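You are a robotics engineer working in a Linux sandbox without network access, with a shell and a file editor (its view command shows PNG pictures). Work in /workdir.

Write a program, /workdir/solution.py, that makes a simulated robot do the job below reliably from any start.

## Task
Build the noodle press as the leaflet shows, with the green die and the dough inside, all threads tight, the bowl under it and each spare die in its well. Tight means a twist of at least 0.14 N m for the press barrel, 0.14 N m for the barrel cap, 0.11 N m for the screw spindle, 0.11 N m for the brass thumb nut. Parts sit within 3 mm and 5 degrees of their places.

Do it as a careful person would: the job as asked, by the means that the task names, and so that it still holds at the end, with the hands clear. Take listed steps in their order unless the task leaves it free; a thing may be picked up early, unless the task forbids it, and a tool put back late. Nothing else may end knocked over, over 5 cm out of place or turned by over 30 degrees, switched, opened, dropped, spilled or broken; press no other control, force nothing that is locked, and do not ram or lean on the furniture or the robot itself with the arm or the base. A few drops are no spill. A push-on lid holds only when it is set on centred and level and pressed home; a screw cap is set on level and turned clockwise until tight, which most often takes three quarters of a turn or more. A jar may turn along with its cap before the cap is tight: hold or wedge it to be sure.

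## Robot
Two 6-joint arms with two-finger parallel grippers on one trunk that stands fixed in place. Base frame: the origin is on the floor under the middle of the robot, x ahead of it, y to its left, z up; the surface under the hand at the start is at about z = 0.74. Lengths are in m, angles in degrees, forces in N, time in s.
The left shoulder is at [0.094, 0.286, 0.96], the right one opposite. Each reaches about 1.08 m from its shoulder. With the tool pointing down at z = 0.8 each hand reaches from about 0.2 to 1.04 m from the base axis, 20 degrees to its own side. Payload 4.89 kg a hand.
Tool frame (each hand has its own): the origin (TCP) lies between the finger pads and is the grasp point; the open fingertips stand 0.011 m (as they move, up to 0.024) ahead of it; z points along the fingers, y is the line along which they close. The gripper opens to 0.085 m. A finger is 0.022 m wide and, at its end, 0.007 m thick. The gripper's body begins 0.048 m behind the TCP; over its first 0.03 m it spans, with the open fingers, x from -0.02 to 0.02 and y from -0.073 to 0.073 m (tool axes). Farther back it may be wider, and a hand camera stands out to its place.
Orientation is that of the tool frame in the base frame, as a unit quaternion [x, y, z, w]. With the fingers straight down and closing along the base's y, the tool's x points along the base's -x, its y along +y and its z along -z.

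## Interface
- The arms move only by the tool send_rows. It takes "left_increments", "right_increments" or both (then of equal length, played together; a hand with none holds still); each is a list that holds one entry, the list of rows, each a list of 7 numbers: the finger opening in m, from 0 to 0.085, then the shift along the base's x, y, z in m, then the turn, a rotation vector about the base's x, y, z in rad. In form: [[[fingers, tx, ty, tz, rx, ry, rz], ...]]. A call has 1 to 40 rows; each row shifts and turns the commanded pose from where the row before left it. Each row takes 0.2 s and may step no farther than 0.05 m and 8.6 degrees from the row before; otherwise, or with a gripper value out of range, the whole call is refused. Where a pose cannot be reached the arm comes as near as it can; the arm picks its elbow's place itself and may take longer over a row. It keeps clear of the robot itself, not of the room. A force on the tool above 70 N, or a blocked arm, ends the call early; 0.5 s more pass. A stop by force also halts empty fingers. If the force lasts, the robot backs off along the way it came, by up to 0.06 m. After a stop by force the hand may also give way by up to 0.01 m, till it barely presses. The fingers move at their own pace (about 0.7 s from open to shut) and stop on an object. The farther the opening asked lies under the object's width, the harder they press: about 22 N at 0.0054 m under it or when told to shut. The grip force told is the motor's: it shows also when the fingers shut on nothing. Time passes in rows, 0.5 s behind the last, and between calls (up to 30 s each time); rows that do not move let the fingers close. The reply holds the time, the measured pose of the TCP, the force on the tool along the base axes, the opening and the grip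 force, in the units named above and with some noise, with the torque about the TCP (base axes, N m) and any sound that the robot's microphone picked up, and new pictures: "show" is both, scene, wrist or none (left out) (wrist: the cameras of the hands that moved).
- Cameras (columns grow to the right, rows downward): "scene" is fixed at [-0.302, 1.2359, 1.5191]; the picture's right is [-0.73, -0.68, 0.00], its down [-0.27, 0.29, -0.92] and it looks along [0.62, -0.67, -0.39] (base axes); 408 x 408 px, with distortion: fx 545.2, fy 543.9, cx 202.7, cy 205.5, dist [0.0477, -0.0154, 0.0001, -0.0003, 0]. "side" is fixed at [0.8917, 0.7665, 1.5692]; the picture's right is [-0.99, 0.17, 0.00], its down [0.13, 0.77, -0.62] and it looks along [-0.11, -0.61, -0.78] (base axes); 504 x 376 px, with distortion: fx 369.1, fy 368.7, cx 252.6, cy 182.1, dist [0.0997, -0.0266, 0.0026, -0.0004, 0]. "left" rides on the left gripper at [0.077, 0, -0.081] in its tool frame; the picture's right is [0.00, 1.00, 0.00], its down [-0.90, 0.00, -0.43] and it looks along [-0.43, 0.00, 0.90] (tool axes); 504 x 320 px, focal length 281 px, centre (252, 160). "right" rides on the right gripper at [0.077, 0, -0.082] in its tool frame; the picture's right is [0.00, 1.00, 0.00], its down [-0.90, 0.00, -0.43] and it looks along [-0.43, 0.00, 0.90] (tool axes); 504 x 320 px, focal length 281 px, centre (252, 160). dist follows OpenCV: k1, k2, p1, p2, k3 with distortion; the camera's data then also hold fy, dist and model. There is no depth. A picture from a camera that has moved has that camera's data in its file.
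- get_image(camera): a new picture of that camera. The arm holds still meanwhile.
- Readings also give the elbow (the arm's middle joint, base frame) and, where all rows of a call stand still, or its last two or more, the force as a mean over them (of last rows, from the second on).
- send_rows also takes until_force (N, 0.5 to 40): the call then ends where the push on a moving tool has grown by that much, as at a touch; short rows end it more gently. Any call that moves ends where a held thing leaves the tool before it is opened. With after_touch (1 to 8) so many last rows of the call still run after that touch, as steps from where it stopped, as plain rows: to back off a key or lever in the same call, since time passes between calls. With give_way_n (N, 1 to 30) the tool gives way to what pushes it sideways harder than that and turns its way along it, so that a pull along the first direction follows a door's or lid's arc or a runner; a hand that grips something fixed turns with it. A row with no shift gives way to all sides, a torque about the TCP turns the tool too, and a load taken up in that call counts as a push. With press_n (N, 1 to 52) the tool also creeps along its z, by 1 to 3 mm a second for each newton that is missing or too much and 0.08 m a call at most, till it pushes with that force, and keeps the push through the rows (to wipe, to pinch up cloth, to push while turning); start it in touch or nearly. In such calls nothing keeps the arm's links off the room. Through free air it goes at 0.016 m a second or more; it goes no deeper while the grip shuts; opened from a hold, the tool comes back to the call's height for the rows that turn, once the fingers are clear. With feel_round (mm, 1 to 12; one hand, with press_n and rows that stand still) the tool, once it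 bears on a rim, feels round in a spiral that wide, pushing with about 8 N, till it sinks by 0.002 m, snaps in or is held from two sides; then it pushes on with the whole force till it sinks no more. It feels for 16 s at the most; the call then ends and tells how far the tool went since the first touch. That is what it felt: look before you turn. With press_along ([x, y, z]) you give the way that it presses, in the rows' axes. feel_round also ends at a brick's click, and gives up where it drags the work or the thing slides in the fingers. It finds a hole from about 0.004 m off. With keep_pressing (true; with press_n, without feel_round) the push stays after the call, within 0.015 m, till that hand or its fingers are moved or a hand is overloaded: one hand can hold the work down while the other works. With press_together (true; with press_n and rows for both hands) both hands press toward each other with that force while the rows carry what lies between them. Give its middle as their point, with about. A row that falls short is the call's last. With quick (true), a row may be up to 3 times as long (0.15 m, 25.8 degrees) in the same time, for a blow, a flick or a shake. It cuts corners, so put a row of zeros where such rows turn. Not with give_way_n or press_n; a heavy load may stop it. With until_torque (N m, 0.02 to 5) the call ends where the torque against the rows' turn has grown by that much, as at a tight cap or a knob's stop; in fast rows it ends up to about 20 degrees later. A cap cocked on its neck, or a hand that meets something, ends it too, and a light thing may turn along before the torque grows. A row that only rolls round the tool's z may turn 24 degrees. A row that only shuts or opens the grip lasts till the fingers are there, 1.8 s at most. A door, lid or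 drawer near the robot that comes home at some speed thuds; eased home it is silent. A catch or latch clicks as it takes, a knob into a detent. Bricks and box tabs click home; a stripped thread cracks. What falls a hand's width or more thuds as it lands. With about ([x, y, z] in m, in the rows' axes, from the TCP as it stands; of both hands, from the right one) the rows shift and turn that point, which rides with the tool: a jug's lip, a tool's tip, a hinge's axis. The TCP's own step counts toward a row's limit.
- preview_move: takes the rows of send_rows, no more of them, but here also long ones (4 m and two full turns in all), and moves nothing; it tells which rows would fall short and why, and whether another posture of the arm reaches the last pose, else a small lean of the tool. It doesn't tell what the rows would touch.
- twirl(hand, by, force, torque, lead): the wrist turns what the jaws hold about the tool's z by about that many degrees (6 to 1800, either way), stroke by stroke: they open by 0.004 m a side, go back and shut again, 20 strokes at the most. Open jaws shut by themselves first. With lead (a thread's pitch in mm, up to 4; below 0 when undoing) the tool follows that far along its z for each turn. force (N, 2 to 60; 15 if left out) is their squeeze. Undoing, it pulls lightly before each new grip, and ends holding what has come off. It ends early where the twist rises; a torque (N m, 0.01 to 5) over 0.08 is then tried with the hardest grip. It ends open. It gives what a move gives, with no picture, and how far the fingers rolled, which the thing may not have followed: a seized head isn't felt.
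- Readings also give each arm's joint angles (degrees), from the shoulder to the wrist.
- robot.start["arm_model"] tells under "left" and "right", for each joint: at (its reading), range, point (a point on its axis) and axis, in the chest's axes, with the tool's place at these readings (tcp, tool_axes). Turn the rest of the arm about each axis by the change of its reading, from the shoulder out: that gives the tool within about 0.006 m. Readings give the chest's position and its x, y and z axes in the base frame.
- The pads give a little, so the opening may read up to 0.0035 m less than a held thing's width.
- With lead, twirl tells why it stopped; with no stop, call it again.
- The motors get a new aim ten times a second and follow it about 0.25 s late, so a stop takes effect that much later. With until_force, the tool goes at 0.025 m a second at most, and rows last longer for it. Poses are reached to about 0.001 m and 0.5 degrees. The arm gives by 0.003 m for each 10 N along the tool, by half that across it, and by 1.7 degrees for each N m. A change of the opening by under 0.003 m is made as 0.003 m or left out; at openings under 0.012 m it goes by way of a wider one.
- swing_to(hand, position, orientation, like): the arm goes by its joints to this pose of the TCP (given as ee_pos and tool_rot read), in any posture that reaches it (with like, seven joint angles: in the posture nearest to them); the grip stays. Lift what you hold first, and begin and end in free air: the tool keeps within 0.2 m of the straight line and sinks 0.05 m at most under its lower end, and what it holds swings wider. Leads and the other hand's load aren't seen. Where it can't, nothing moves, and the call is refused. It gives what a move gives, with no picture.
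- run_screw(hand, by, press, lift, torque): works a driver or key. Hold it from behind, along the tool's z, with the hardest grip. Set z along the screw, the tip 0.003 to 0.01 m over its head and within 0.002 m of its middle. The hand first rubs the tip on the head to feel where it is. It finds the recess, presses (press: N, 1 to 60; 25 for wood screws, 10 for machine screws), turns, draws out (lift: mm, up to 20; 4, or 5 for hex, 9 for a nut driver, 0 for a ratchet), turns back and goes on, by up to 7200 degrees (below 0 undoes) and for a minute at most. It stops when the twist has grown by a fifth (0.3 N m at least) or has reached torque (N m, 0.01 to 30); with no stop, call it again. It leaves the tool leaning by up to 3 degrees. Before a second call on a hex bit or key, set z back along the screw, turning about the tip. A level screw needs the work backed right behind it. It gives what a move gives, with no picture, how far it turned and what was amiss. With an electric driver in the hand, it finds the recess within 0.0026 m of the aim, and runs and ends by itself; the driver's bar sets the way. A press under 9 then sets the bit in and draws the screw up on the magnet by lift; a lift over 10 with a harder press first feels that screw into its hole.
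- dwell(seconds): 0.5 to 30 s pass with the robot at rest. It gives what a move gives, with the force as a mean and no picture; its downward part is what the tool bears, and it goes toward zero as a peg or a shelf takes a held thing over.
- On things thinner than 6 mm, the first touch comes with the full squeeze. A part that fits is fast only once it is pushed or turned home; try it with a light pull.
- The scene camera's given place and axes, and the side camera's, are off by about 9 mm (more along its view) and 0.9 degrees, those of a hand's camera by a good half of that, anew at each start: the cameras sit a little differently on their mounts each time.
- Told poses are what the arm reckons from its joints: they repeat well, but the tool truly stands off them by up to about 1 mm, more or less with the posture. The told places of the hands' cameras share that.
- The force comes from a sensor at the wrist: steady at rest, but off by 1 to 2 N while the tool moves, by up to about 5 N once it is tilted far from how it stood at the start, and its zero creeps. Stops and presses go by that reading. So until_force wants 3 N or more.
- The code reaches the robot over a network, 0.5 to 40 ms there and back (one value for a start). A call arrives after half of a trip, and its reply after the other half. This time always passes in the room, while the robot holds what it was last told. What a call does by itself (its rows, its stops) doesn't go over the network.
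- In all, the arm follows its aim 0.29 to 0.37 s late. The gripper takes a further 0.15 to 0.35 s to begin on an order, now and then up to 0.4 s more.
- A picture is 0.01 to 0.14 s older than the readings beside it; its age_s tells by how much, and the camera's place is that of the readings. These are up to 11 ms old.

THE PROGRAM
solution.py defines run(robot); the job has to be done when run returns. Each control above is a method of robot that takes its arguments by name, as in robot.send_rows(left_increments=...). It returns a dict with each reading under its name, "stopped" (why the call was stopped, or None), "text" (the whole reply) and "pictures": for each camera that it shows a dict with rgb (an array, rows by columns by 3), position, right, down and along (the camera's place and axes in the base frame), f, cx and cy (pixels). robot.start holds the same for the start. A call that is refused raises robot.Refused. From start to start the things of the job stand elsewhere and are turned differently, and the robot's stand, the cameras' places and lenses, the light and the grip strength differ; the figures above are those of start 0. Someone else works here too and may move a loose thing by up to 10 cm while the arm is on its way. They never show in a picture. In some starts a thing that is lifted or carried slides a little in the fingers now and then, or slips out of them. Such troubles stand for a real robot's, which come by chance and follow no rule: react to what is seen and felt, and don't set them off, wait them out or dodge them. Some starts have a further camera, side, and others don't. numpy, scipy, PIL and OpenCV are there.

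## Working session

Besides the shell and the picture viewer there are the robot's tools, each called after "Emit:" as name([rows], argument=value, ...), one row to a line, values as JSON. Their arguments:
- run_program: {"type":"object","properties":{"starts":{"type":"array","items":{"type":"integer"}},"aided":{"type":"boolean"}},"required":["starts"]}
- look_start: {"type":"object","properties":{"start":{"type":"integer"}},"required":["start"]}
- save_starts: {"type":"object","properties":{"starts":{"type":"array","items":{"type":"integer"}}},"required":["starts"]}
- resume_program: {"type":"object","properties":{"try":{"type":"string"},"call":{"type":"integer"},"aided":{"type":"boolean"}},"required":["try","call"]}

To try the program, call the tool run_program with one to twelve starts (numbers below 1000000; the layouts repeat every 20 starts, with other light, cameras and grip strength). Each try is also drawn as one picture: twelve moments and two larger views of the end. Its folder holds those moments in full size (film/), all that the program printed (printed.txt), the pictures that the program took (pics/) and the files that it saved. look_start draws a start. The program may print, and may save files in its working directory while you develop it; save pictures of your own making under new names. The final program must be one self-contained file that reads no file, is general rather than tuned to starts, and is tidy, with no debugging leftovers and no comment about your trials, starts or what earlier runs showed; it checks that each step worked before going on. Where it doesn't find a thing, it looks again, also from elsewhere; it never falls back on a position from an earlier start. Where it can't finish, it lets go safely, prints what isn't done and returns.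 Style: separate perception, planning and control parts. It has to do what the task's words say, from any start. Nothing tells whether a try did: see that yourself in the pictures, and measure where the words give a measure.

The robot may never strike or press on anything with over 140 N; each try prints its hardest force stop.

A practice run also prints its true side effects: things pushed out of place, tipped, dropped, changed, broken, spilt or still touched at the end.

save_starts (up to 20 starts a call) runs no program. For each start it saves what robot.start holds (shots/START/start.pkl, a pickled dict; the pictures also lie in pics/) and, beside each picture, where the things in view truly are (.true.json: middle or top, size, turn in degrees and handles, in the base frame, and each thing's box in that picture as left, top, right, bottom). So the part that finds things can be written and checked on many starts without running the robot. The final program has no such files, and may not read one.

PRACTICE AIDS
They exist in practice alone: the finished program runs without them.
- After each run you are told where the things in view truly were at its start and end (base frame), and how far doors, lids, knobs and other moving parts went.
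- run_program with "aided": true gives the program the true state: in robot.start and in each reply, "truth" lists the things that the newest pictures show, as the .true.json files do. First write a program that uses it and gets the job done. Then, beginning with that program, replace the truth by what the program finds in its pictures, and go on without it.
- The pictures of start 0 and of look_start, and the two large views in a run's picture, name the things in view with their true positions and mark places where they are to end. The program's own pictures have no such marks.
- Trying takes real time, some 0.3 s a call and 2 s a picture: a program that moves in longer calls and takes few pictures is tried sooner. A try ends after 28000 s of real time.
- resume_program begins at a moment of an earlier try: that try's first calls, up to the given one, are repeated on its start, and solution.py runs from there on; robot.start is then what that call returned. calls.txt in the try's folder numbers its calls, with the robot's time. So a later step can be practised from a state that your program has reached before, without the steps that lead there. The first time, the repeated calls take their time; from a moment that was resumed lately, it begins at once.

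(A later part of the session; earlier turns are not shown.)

View /workdir/view/a.png

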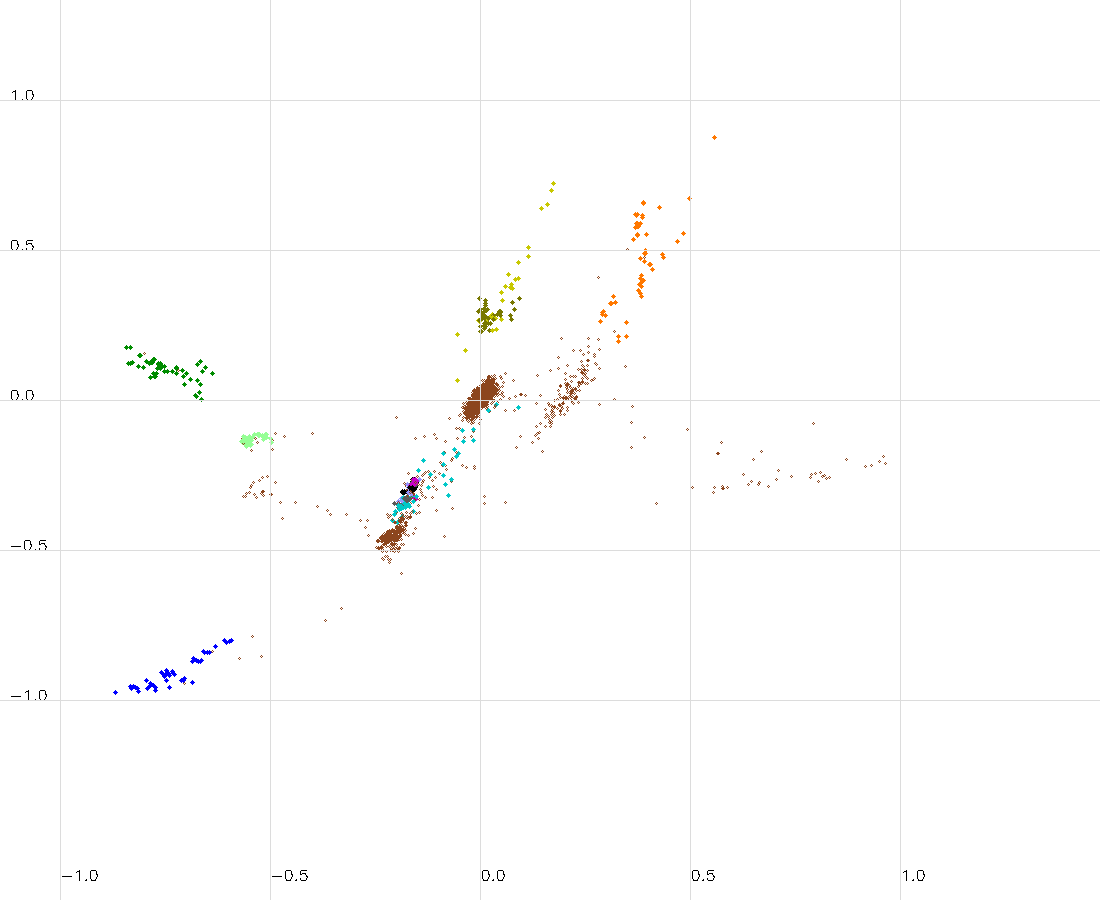

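```bash
cd /workdir && ls -la . src tools dev runs && wc -l src/*.py
```

```text
.:
total 72
drwxr-xr-x 10 agent agent  4096 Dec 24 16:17 .
drwxr-xr-x 22 root  root   4096 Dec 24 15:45 ..
-rw-r--r--  1 agent agent   226 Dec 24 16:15 build.py
drwxr-xr-x  2 agent agent  4096 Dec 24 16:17 dev
drwxr-xr-x  2 agent agent  4096 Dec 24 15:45 pics
drwxr-xr-x 13 agent agent  4096 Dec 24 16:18 runs
drwxr-xr-x 22 agent agent  4096 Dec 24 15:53 shots
-rw-r--r--  1 agent agent 22620 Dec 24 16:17 solution.py
drwxr-xr-x  2 agent agent  4096 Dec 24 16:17 src
drwxr-xr-x  3 agent agent  4096 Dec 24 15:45 start0
drwxr-xr-x  2 agent agent  4096 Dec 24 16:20 tools
drwxr-xr-x  2 agent agent  4096 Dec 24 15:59 view

dev:
total 12
drwxr-xr-x  2 agent agent 4096 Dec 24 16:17 .
drwxr-xr-x 10 agent agent 4096 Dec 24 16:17 ..
-rw-r--r--  1 agent agent 1951 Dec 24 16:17 collect.py

runs:
total 52
drwxr-xr-x 13 agent agent 4096 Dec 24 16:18 .
drwxr-xr-x 10 agent agent 4096 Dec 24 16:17 ..
drwxr-xr-x  3 agent agent 4096 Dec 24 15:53 002_start1
drwxr-xr-x  4 agent agent 4096 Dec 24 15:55 003_start10
drwxr-xr-x  4 agent agent 4096 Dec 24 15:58 004_start10
drwxr-xr-x  4 agent agent 4096 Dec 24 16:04 005_start10
drwxr-xr-x  4 agent agent 4096 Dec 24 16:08 006_start10
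drwxr-xr-x  4 agent agent 4096 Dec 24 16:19 007_start20
drwxr-xr-x  4 agent agent 4096 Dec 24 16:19 007_start22
drwxr-xr-x  4 agent agent 4096 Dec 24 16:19 007_start27
drwxr-xr-x  4 agent agent 4096 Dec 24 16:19 007_start32
drwxr-xr-x  4 agent agent 4096 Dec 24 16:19 007_start34
drwxr-xr-x  4 agent agent 4096 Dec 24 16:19 007_start38

src:
total 44
drwxr-xr-x  2 agent agent 4096 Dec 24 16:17 .
drwxr-xr-x 10 agent agent 4096 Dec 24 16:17 ..
-rw-r--r--  1 agent agent  368 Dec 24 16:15 00_header.py
-rw-r--r--  1 agent agent 2042 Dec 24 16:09 10_geometry.py
-rw-r--r--  1 agent agent 6468 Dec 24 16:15 20_shapes.py
-rw-r--r--  1 agent agent 6454 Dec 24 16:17 25_catalogue.py
-rw-r--r--  1 agent agent  168 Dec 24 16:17 30_view.py
-rw-r--r--  1 agent agent 3344 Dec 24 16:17 50_kinematics.py
-rw-r--r--  1 agent agent 1823 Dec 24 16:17 70_arm.py

tools:
total 44
drwxr-xr-x  2 agent agent 4096 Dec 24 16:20 .
drwxr-xr-x 10 agent agent 4096 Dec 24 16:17 ..
-rw-r--r--  1 agent agent 5327 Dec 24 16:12 bundle.py
-rw-r--r--  1 agent agent 1159 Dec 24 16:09 bundle0.py
-rw-r--r--  1 agent agent 1813 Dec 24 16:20 colours.py
-rw-r--r--  1 agent agent 3701 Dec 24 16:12 guess.py
-rw-r--r--  1 agent agent  185 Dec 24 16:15 lib.py
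-rw-r--r--  1 agent agent  729 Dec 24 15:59 mont.py
-rw-r--r--  1 agent agent  713 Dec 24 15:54 table.py
-rw-r--r--  1 agent agent 1998 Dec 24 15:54 xlib.py
   12 src/00_header.py
   79 src/10_geometry.py
  135 src/20_shapes.py
  112 src/25_catalogue.py
    4 src/30_view.py
   58 src/50_kinematics.py
   40 src/70_arm.py
  440 total
```

```bash
cd /workdir && cat src/00_header.py src/10_geometry.py src/20_shapes.py src/25_catalogue.py
```

```text
"""Builds the noodle press in the order of its leaflet.

The file has five parts: models (geometry, shapes, the catalogue of things), perception, planning, control,
and the job, which strings them together and checks every step.
"""
import itertools
from dataclasses import dataclass, field

import cv2
import numpy as np
from scipy.spatial.transform import Rotation

# ----------------------------------------------------------------------------
# Geometry: poses are 4 x 4 matrices, lengths are metres
# ----------------------------------------------------------------------------
MM = 0.001
UP = np.array([0.0, 0.0, 1.0])
TOOL_DOWN = np.diag([-1.0, 1.0, -1.0])


def unit(v):
    v = np.asarray(v, float)
    return v / np.maximum(np.linalg.norm(v, axis=-1, keepdims=True), 1e-12)


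def turn(axis, degrees):
    """The rotation about an axis, given as 'x', 'y', 'z' or as a vector."""
    if isinstance(axis, str):
        axis = np.eye(3)['xyz'.index(axis)]
    return Rotation.from_rotvec(unit(axis) * np.radians(degrees)).as_matrix()


def pose(position=(0, 0, 0), rotation=None):
    result = np.eye(4)
    result[:3, 3] = position
    if rotation is not None:
        result[:3, :3] = rotation
    return result


def twist(step):
    """The pose for a shift and a rotation vector."""
    return pose(step[:3], Rotation.from_rotvec(step[3:]).as_matrix())


def inverse(a):
    return pose(-a[:3, :3].T @ a[:3, 3], a[:3, :3].T)


def apply(a, points):
    return np.asarray(points) @ a[:3, :3].T + a[:3, 3]


def shifted(a, shift):
    return pose(a[:3, 3] + shift, a[:3, :3])


def raised(a, height):
    return shifted(a, height * UP)


def rotation_between(a, b):
    """The rotation vector, in base axes, that turns pose a into pose b."""
    return Rotation.from_matrix(b[:3, :3] @ a[:3, :3].T).as_rotvec()


def angle_between(u, v):
    return np.degrees(np.arccos(np.clip(unit(u) @ unit(v), -1, 1)))


def bearing(v):
    return np.degrees(np.arctan2(v[1], v[0]))


def heading(degrees):
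    return turn('z', degrees)[:, 0]


def wrap(degrees, period=360.0):
    return (degrees + period / 2) % period - period / 2


def level_distance(a, b):
    return float(np.linalg.norm(a[:2, 3] - b[:2, 3]))


def tool_axes(yaw, lean=0.0):
    """Fingers down, the camera looking toward the bearing yaw, the fingertips leaning that way by lean."""
    return turn('z', yaw) @ turn('y', -lean) @ TOOL_DOWN


# ----------------------------------------------------------------------------
# Shapes: solids and their visible edges, given in millimetres
# ----------------------------------------------------------------------------
class Turned:
    """A solid of revolution about an upright axis; its profile is a polygon of (radius, height)."""
    CELL = 0.25 * MM
    BORDER = 80

    def __init__(self, profile, at=(0, 0)):
        self.profile = np.array(profile, float) * MM
        self.at = np.array([*at, 0.0]) * MM
        cells = np.round(self.profile / self.CELL).astype(np.int32) + [0, self.BORDER]
        section = np.zeros(cells.max(0)[::-1] + self.BORDER, np.uint8)
        cv2.fillPoly(section, [cells], 1)
        outside, inside = (cv2.distanceTransform(mask, cv2.DIST_L2, 5) for mask in (1 - section, section))
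        self.field = (outside - inside) * self.CELL

    def distance(self, points):
        points = points - self.at
        column = np.hypot(points[..., 0], points[..., 1]) / self.CELL
        row = points[..., 2] / self.CELL + self.BORDER
        near_column = np.minimum(np.round(column), self.field.shape[1] - 1).astype(int)
        near_row = np.clip(np.round(row), 0, self.field.shape[0] - 1).astype(int)
        beyond = np.maximum(np.hypot(column - near_column, row - near_row) - 1, 0)
        return self.field[near_row, near_column] + beyond * self.CELL

    def hulls(self):
        """Point sets whose convex hulls together cover the solid's outline."""
        circle = np.array([heading(a) for a in range(0, 360, 15)])
        rings = [self.at + radius * circle + height * UP for radius, height in self.profile]
        pairs = zip(rings, rings[1:], self.profile[:, 1], self.profile[1:, 1])
        return [np.vstack([lower, upper]) for lower, upper, z0, z1 in pairs if z1 > z0]


class Block:
    """A box between two corners, in a frame that may be turned."""

    def __init__(self, low, high, rotation=None):
        self.low, self.high = np.array(low, float) * MM, np.array(high, float) * MM
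        self.rotation = np.eye(3) if rotation is None else rotation

    def distance(self, points):
        beyond = np.abs(points @ self.rotation - (self.low + self.high) / 2) - (self.high - self.low) / 2
        return np.linalg.norm(np.maximum(beyond, 0), axis=-1) + np.minimum(beyond.max(axis=-1), 0)

    def hulls(self):
        return [np.array(list(itertools.product(*zip(self.low, self.high)))) @ self.rotation.T]


class Circle:
    """A level circular edge."""

    def __init__(self, radius, height, weight=1.0, at=(0, 0)):
        self.weight = weight
        angles = np.linspace(0, 2 * np.pi, int(np.clip(radius * 3.5, 28, 110)), endpoint=False)
        outward = np.c_[np.cos(angles), np.sin(angles), np.zeros_like(angles)]
        self.points = (outward * radius + [*at, height]) * MM
        self.tangents = np.cross(UP, outward)

    def sample(self, eye):
        return self.points, self.tangents


class Line:
    """A straight edge."""

    def __init__(self, start, end, weight=1.0):
        self.weight = weight
        start, end = np.array(start, float), np.array(end, float)
        count = int(np.clip(np.linalg.norm(end - start) / 1.8, 5, 36))
        self.points = (start + np.outer((np.arange(count) + 0.7) / (count + 0.4), end - start)) * MM
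        self.tangents = np.tile(unit(end - start), (count, 1))

    def sample(self, eye):
        return self.points, self.tangents


class Flank:
    """The two outlines of a cylinder or cone about z, between two (radius, height) pairs."""

    def __init__(self, lower, upper, weight=1.0):
        self.weight = weight
        self.lower, self.upper = np.array(lower, float) * MM, np.array(upper, float) * MM
        count = int(np.clip((upper[1] - lower[1]) / 1.6, 4, 30))
        self.stations = self.lower + np.outer((np.arange(count) + 0.5) / count, self.upper - self.lower)

    def sample(self, eye):
        slope = (self.upper[0] - self.lower[0]) / (self.upper[1] - self.lower[1])
        cosine = (self.lower[0] + slope * (eye[2] - self.lower[1])) / max(np.hypot(eye[0], eye[1]), 1e-6)
        if abs(cosine) > 0.9:
            return np.zeros((0, 3)), np.zeros((0, 3))
        points, tangents = [], []
        for side in (-1, 1):
            outward = heading(bearing(eye) + side * np.degrees(np.arccos(cosine)))
            points.append(np.outer(self.stations[:, 0], outward) + np.outer(self.stations[:, 1], UP))
            tangents.append(np.tile(unit(slope * outward + UP), (len(self.stations), 1)))
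        return np.vstack(points), np.vstack(tangents)


def rectangle(low, high, height, weight=1.0, corner=0.0):
    """The four edges of a level rectangle, without its rounded corners."""
    (x0, y0), (x1, y1) = low, high
    return ([Line((x0 + corner, y, height), (x1 - corner, y, height), weight) for y in (y0, y1)]
            + [Line((x, y0 + corner, height), (x, y1 - corner, height), weight) for x in (x0, x1)])


class Shape:
    """Solids, which take up room and hide what lies behind them, and the edges that show in a picture."""
    RAY_STEPS = np.concatenate([np.arange(2.0, 30.0, 1.5), np.arange(30.0, 130.0, 3.0)]) * MM

    def __init__(self, solids, edges=()):
        self.solids, self.edges = solids, edges
        self.hulls = [hull for solid in solids for hull in solid.hulls()]
        self.corners = np.vstack(self.hulls)
        self.middle = (self.corners.min(0) + self.corners.max(0)) / 2
        self.radius = np.linalg.norm(self.corners - self.middle, axis=1).max()

    def distance(self, points):
        return np.min([solid.distance(points) for solid in self.solids], axis=0)

    def hides(self, points, eye):
        steps = self.RAY_STEPS[self.RAY_STEPS < 2 * self.radius]
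        rays = points[:, None] + unit(eye - points)[:, None] * steps[:, None]
        return (self.distance(rays) < 0).any(axis=1)

    def visible_edges(self, eye):
        """Points, tangents and weights of the edges as seen from eye, all in the shape's frame."""
        samples = [edge.sample(eye) for edge in self.edges]
        points, tangents = (np.vstack(column) for column in zip(*samples))
        weights = np.concatenate([np.full(len(s[0]), edge.weight) for s, edge in zip(samples, self.edges)])
        seen = ~self.hides(points + 0.4 * MM * UP, eye)
        seen[~seen] = ~self.hides(points[~seen] + 0.7 * MM * unit(points[~seen] * [1, 1, 0]), eye)
        return points[seen], tangents[seen], weights[seen]


# ----------------------------------------------------------------------------
# The catalogue: the things on the table, each in a frame with its foot at z = 0
# ----------------------------------------------------------------------------
@dataclass(eq=False)
class Thing:
    name: str
    shape: Shape
    material: str
    period: float = 0.0     # the turn about z that brings it onto itself; 0 for a round thing
    width: float = 0.0      # between the fingers
    tips: float = 0.0       # height of the fingertips' ends when it is held from above
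    lying: tuple = ()       # tilt of its axis and height of its origin when it lies on its side

    @property
    def height(self):
        return self.shape.corners[:, 2].max()


def die(colour):
    shape = Shape([Turned([(0, 0), (21, 0), (21, 11), (20, 12), (0, 12)])],
                  [Circle(20.6, 11.4), Circle(20.7, 0.6, 0.4), Flank((21, 1), (21, 11))])
    return Thing(colour + ' die', shape, colour, width=42 * MM, tips=5 * MM, lying=(90, 21 * MM))


def spoke_edges(angle):
    return [Line(turn('z', angle) @ [15, side, 9.5], turn('z', angle) @ [35, side, 9.5], 0.6) for side in (-3.6, 3.6)]


COLLAR_AT = (-35, 0)
WELLS_AT = {'orange die': (98, 0), 'blue die': (98, 60), 'white die': (98, -60)}

STAND = Thing('stand', Shape(
    [Block((-135, -95, 0), (135, 95, 20)), Block((-115, -30, 80), (45, 30, 86)),
     Block((-115, -30, 20), (-109, 30, 80)), Block((39, -30, 20), (45, 30, 80)),
     Turned([(18, 86), (24.3, 86), (24.3, 100), (21.5, 100), (21.5, 97), (18, 97)], COLLAR_AT),
     Block((-77.5, 36, 20), (-70.5, 43, 34)), Block((0.5, 36, 20), (7.5, 43, 34))],
    [*rectangle((-135, -95), (135, 95), 20, corner=12), *rectangle((-115, -30), (45, 30), 86),
     Circle(24.3, 100, at=COLLAR_AT), Circle(18, 97, 0.5, COLLAR_AT),
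     *(Circle(22, 20, 0.7, at) for at in WELLS_AT.values())]), 'red', period=360)
LEAFLET = Thing('leaflet', Shape([Block((-210, 0, 0), (210, 3, 297), turn('x', -27))]), 'pale', period=360)
HOLDER = Thing('spindle holder', Shape(
    [Block((-35, -35, 0), (35, 35, 30))],
    [*rectangle((-35, -35), (35, 35), 30, 0.5, corner=6), Circle(6.8, 30, 2.0)]), 'hole', period=90)
SAUCER = Thing('saucer', Shape([Turned([(0, 0), (37.5, 0), (37.5, 6), (0, 6)])], [Circle(37.5, 4)]), 'mint')

GREEN_DIE, ORANGE_DIE, BLUE_DIE, WHITE_DIE = (die(colour) for colour in ('green', 'orange', 'blue', 'white'))
WHITE_DIE.material = 'pale'
BOWL = Thing('bowl', Shape(
    [Turned([(0, 0), (47.6, 0), (55.5, 43), (54, 44), (52.6, 43), (45.5, 3), (0, 3)])],
    [Circle(55.5, 42.4), Circle(52.7, 43), Circle(47.6, 0.6, 0.3), Flank((48.5, 3), (54.5, 39), 0.5)]),
    'pale', width=3 * MM, tips=24 * MM)
BARREL = Thing('barrel', Shape(
    [Turned([(26, 0), (29.8, 0), (29.8, 24), (21.8, 24), (21.8, 92), (18.7, 92), (18.7, 20), (26, 20)])],
    [Circle(29.2, 0), Circle(29.3, 24), Circle(26.2, 0, 0.5), Circle(18.6, 91.6), Circle(21.7, 91.7),
     Flank((29.8, 1), (29.8, 23)), Flank((21.8, 26), (21.8, 90), 1.5)]),
    'pale', width=44 * MM, tips=62 * MM, lying=(96.8, 32.4 * MM))
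DOUGH = Thing('dough', Shape(
    [Turned([(0, 0), (14, 0), (17.2, 4), (17.2, 38), (14, 42), (0, 42)])],
    [Circle(16.2, 40.3), Circle(16.2, 1.7, 0.4), Flank((17.2, 5), (17.2, 37), 2.0)]),
    'pale', width=34.5 * MM, tips=27 * MM, lying=(90, 17.2 * MM))
PISTON = Thing('piston', Shape(
    [Turned([(0, 0), (18.4, 0), (18.4, 12), (7, 12), (7, 28), (0, 28)])],
    [Circle(18.3, 11.7), Circle(6.6, 27.7), Circle(18.3, 0.4, 0.4), Flank((18.3, 1), (18.3, 11)),
     Flank((7, 13), (7, 27))]), 'brass', width=14 * MM, tips=17 * MM)
CAP = Thing('cap', Shape(
    [Turned([(24, 0), (28.8, 0), (28.8, 18), (12.1, 18), (12.1, 28), (7.8, 28), (6, 26), (6, 14), (24, 14)])],
    [Circle(28.4, 17.9), Circle(12.1, 27.9), Circle(6, 26.5), Circle(28.5, 0.3, 0.3),
     Flank((28.7, 1), (28.7, 17)), Flank((12.1, 19), (12.1, 27), 0.5)]), 'pale', width=57.5 * MM, tips=4 * MM)
SPINDLE = Thing('spindle', Shape(
    [Turned([(0, 0), (5.4, 0), (5.4, 52), (13.8, 52), (13.8, 64), (6.5, 64), (6.5, 76), (3.8, 76), (3.8, 92),
             (0, 92)])],
    [Circle(13.2, 52.2), Circle(13.2, 64), Circle(4.5, 0.3), Circle(2.5, 91.6, 0.5), Flank((5.2, 3), (5.2, 50)),
     Flank((13.6, 53), (13.6, 63), 2.0), Flank((3.8, 78), (3.8, 89))]),
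    'pale', width=27.5 * MM, tips=52 * MM, lying=(82, 5.5 * MM))
WHEEL = Thing('wheel', Shape(
    [Turned([(36.5, 0), (45, 0), (45, 9), (43, 12), (38.5, 12), (36.5, 9)]),
     Turned([(0, 0), (13.2, 0), (13.2, 12), (0, 12)]),
     Block((-37, -3.5, 2), (37, 3.5, 9.5)), Block((-3.5, -37, 2), (3.5, 37, 9.5))],
    [Circle(45, 8.5, 0.6), Circle(13.2, 11.8), *rectangle((-5.8, -5.8), (5.8, 5.8), 11.8, 2.0),
     *(edge for angle in range(0, 360, 90) for edge in spoke_edges(angle))]),
    'red', period=90, width=32 * MM, tips=2 * MM)
NUT = Thing('thumb nut', Shape(
    [Turned([(0, 0), (8.2, 0), (8.2, 6), (12.9, 6), (12.9, 17), (12, 18), (0, 18)])],
    [Circle(12.3, 17.5), Circle(12.7, 6, 0.6), Circle(8.2, 0, 0.3), Flank((12.8, 7), (12.8, 17))]),
    'brass', width=25.5 * MM, tips=7 * MM)

SPARE_DIES = (ORANGE_DIE, BLUE_DIE, WHITE_DIE)
LOOSE_THINGS = (BOWL, WHEEL, SAUCER, BARREL, CAP, GREEN_DIE, *SPARE_DIES, DOUGH, SPINDLE, PISTON, NUT, HOLDER)

FULLY_OPEN = 0.085
CAMERA_AT = np.array([0.077, 0.0, -0.081])
CAMERA_ALONG = unit([-0.43, 0.0, 0.90])


def fingertip_reach(opening):
    """How far the fingertips stand ahead of the TCP: the fingers swing on links as they close."""
    return float(np.sqrt(0.057 ** 2 - (opening / 2 - 0.0053) ** 2) - 0.0325)


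def finger_hulls(opening):
    """Convex pieces of both fingers and their links in the tool frame, as corner points."""
    half, tip = opening / 2 / MM, fingertip_reach(opening) / MM
    knuckle = (62 + half * 0.2, -64 - half * 0.5)
    pieces = [(11, [(half, tip), (half + 7, tip), (half + 7, tip - 38), (half, tip - 38)]),
              (8, [(half + 7, tip - 2), (half + 13, tip - 9), (half + 14, tip - 38), (half + 7, tip - 38)]),
              (19, [(half + 2, tip - 39), (half + 28, tip - 42), (half + 28, tip - 54), (half + 2, tip - 52)]),
              (19, [(half + 2, tip - 45), (half + 14, tip - 45), (20, -84), (6, -84)]),
              (14, [(half + 18, tip - 50), (half + 30, tip - 45), knuckle, (knuckle[0] - 12, knuckle[1] - 8)])]
    return [np.array([(x, side * y, z) for x in (-depth, depth) for y, z in outline]) * MM
            for side in (-1, 1) for depth, outline in pieces]
```

```bash
cd /workdir && cat src/30_view.py src/50_kinematics.py src/70_arm.py dev/collect.py build.py tools/lib.py tools/mont.py
```

```text
class Camera:
    def __init__(self): self.mount=np.eye(4)
class View:
    def __init__(s,picture,camera,tool,opening): s.picture,s.tool,s.opening=picture,tool,opening
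# ----------------------------------------------------------------------------
# Planning: what an arm can reach
# ----------------------------------------------------------------------------
class Kinematics:
    """Closed-form inverse kinematics of one arm, elbow up, from the model that the robot gives."""
    STRAIGHTEST_ELBOW = 9.0
    ROLL_LIMIT = 168.0

    def __init__(self, model, chest):
        points = np.array(model['point']) + chest
        self.base = np.array([*points[0, :2], points[1, 2]])
        across = unit(model['axis'][1])
        in_plane = points - np.outer(points @ across, across)
        self.upper_arm = np.linalg.norm(in_plane[3] - in_plane[1])
        self.forearm = np.linalg.norm(in_plane[4] - in_plane[3])
        self.wrist = abs((points[6] - points[4]) @ unit(model['axis'][5]))
        self.hand = abs((np.array(model['tcp']) + chest - points[5]) @ unit(model['axis'][6]))
        self.offset = (points[6] - self.base) @ across
        self.ranges = np.array(model['range'])

    def solve(self, tools):
        """For tool poses (n, 4, 4): whether each is reached, the last joint's roll, and the arm's skeleton."""
        fingers = tools[:, :3, 2]
        wrist = tools[:, :3, 3] - self.hand * fingers
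        spoke = (wrist - self.base)[:, :2]
        span = np.maximum(np.linalg.norm(spoke, axis=1), abs(self.offset) + 0.01)
        azimuth = np.arctan2(spoke[:, 1], spoke[:, 0]) - np.arcsin(self.offset / span)
        outward = np.c_[np.cos(azimuth), np.sin(azimuth), np.zeros(len(tools))]
        across = np.cross(UP, outward)
        link = unit(np.cross(fingers, across))
        knuckle = wrist - self.wrist * link
        reach, rise = np.sum((knuckle - self.base) * outward, axis=1), knuckle[:, 2] - self.base[2]
        a, b = self.upper_arm, self.forearm
        bend = np.arccos(np.clip((reach ** 2 + rise ** 2 - a * a - b * b) / (2 * a * b), -1, 1))
        shoulder = np.arctan2(reach, rise) - np.arctan2(b * np.sin(bend), a + b * np.cos(bend))
        pitch = np.degrees(shoulder + bend - np.arctan2(np.sum(link * outward, axis=1), link[:, 2])) + 90
        roll = np.degrees(np.arctan2(np.sum(tools[:, :3, 1] * -link, axis=1), np.sum(tools[:, :3, 0] * -link, axis=1)))
        reached = ((np.degrees(bend) > self.STRAIGHTEST_ELBOW) & (np.degrees(bend) < self.ranges[3, 1] - 6)
                   & (pitch > self.ranges[4, 0] + 8) & (pitch < self.ranges[4, 1] - 8) & (reach > 0.08)
                   & (np.abs(roll) < self.ROLL_LIMIT) & (np.abs(np.sum(fingers * across, axis=1)) < 0.9))
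        elbow = self.base + a * (np.sin(shoulder)[:, None] * outward + np.cos(shoulder)[:, None] * UP)
        side = np.sign(self.offset) * across
        skeleton = [elbow, knuckle - self.offset * across - 0.015 * side, knuckle + 0.015 * side,
                    wrist + 0.015 * link, wrist + 0.13 * fingers]
        return reached, roll, np.stack(skeleton, axis=1)

    def reaches(self, *tools):
        return bool(self.solve(np.array(tools))[0].all())

    def roll(self, tool):
        return float(self.solve(tool[None])[1][0])

    def outward(self, point):
        """The bearing of the arm's plane when the tool stands upright at point."""
        spoke = (point - self.base)[:2]
        return bearing(spoke) - np.degrees(np.arcsin(self.offset / max(np.linalg.norm(spoke), 0.2)))


# ----------------------------------------------------------------------------
# Control: one arm and its hand
# ----------------------------------------------------------------------------
class Arm:
    """Sends rows to one arm and keeps its commanded pose, which every row builds on."""
    ROWS_PER_CALL = 40

    def __init__(self, robot, side):
        self.robot, self.side = robot, side
        self.camera = Camera()
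        self.read(robot.start)
        self.aim = self.pose.copy()
        self.jaws = min(self.opening, FULLY_OPEN)

    def read(self, reply):
        self.reply = reply
        self.pose = pose(reply[self.side + '_ee_pos'], Rotation.from_quat(reply[self.side + '_tool_rot']).as_matrix())
        self.force = np.array(reply[self.side + '_ft_force'])
        self.opening = reply[self.side + '_opening']
        self.squeeze = reply[self.side + '_finger_force']

    def send(self, poses, **options):
        """Runs through the poses, one row each. Returns why the robot stopped early, or None."""
        for first in range(0, len(poses), self.ROWS_PER_CALL):
            rows = []
            for target in poses[first:first + self.ROWS_PER_CALL]:
                step = [*(target[:3, 3] - self.aim[:3, 3]), *rotation_between(self.aim, target)]
                rows.append([float(value) for value in (self.jaws, *step)])
                self.aim = target
            self.read(self.robot.send_rows(**{self.side + '_increments': [rows]}, **options))
            if self.reply['stopped'] or options:
                self.aim = self.pose.copy()
            if self.reply['stopped']:
                return self.reply['stopped']
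        return None

    def picture(self):
        return View(self.robot.get_image(camera=self.side)['pictures'][self.side], self.camera, self.pose, self.opening)


import pickle
def run(robot):
    arms={s:Arm(robot,s) for s in('left','right')}
    kin={s:Kinematics(robot.start['arm_model'][s],np.array(robot.start['chest position'])) for s in arms}
    out=[]
    def go(s,T):
        a=arms[s];A=a.aim
        if not kin[s].reaches(T): print('no reach',s,T[:3,3]); return False
        def dec(T):
            z=T[:3,2]; ax=np.cross(-UP,z); sw=unit(ax)*np.radians(angle_between(-UP,z))
            y=bearing(-(Rotation.from_rotvec(-sw).as_matrix()@T[:3,0])); o=kin[s].outward(T[:3,3]); return np.r_[T[:3,3],sw,o+wrap(y-o)]
        p,q=dec(A),dec(T); n=int(max(np.linalg.norm((p-q)[:3])/.04,(np.degrees(np.linalg.norm((p-q)[3:6]))+abs(p[6]-q[6]))/8))+1
        P=[p+(q-p)*t for t in list(np.arange(1,n+1)/n)+[1]]
        r=a.send([pose(v[:3],Rotation.from_rotvec(v[3:6]).as_matrix()@tool_axes(v[6])) for v in P])
        if r: print(r)
        return True
    def shot(s,tag):
        v=arms[s].picture(); out.append((tag,s,v.picture,v.tool,v.opening))
    st=[t for t in robot.start['truth'] if 'stand' in t['name']][0]
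    c=apply(pose([*st['centre'][:2],.74],turn('z',st['yaw'])),[-.02,0,.1])
    go('right',pose([.42,-.5,1.04],tool_axes(0)))
    for s,g in(('left',1),('right',-1)):
        for x,y in[(.42,.40),(.70,.42),(.72,.13),(.44,.12)]:
            R=tool_axes(0,-15)
            if go(s,pose(np.array([x,y*g,1.13])-R@CAMERA_AT,R)): shot(s,'survey')
        b=kin[s].base; d=(c-b)*[1,1,0]; at=c-unit(d)*max(0,np.linalg.norm(d)-.85)+.06*UP; o=kin[s].outward(at)
        go(s,pose(at+.06*UP,tool_axes(o)))
        for yaw,lean,sh,up in[(-135,0,0,0),(-45,0,0,0),(45,0,0,0),(135,0,0,0),(135,-20,-.05,.05),(0,20,-.08,.02),(-90,0,-.07,.06)]:
            if go(s,pose(at+unit(d)*sh+up*UP,tool_axes(o+yaw,lean))): shot(s,'calib')
        go(s,pose([.6,.2*g,1.0],tool_axes(0)));go(s,pose([.35,.55*g,1.04],tool_axes(0)))
    pickle.dump((out,robot.start['truth'],robot.start['arm_model']),open('data.pkl','wb'))
import sys,glob
s=''.join(open(f).read() for f in sorted(glob.glob('/workdir/src/*.py')))
for f in sys.argv[1:]: s+='\n\n'+open(f).read()
open('/workdir/solution.py','w').write(s.rstrip()+'\n')
compile(s,'solution.py','exec')
import glob,pickle,sys,time,json
for _f in sorted(glob.glob('/workdir/src/*.py')): exec(compile(open(_f).read(),_f,'exec'))
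np.set_printoptions(precision=3,suppress=True,linewidth=200)
import cv2,numpy as np,sys
def mont(files,out,cols=3,scale=1.3,rot=True,crop=None,label=True):
    ims=[]
    for f in files:
        im=cv2.imread(f)
        if crop: im=im[crop[1]:crop[3],crop[0]:crop[2]]
        if rot: im=im[::-1,::-1]
        im=cv2.resize(im,None,fx=scale,fy=scale,interpolation=cv2.INTER_CUBIC)
        if label: cv2.putText(im,f.split('/')[-1][:-4],(4,im.shape[0]-6),0,.55,(255,0,255),2)
        ims.append(im)
    H=max(i.shape[0] for i in ims);W=max(i.shape[1] for i in ims)
    ims=[cv2.copyMakeBorder(i,0,H-i.shape[0],0,W-i.shape[1],0) for i in ims]
    while len(ims)%cols: ims.append(np.zeros_like(ims[0]))
    cv2.imwrite(out,np.vstack([np.hstack(ims[i:i+cols]) for i in range(0,len(ims),cols)]))
```

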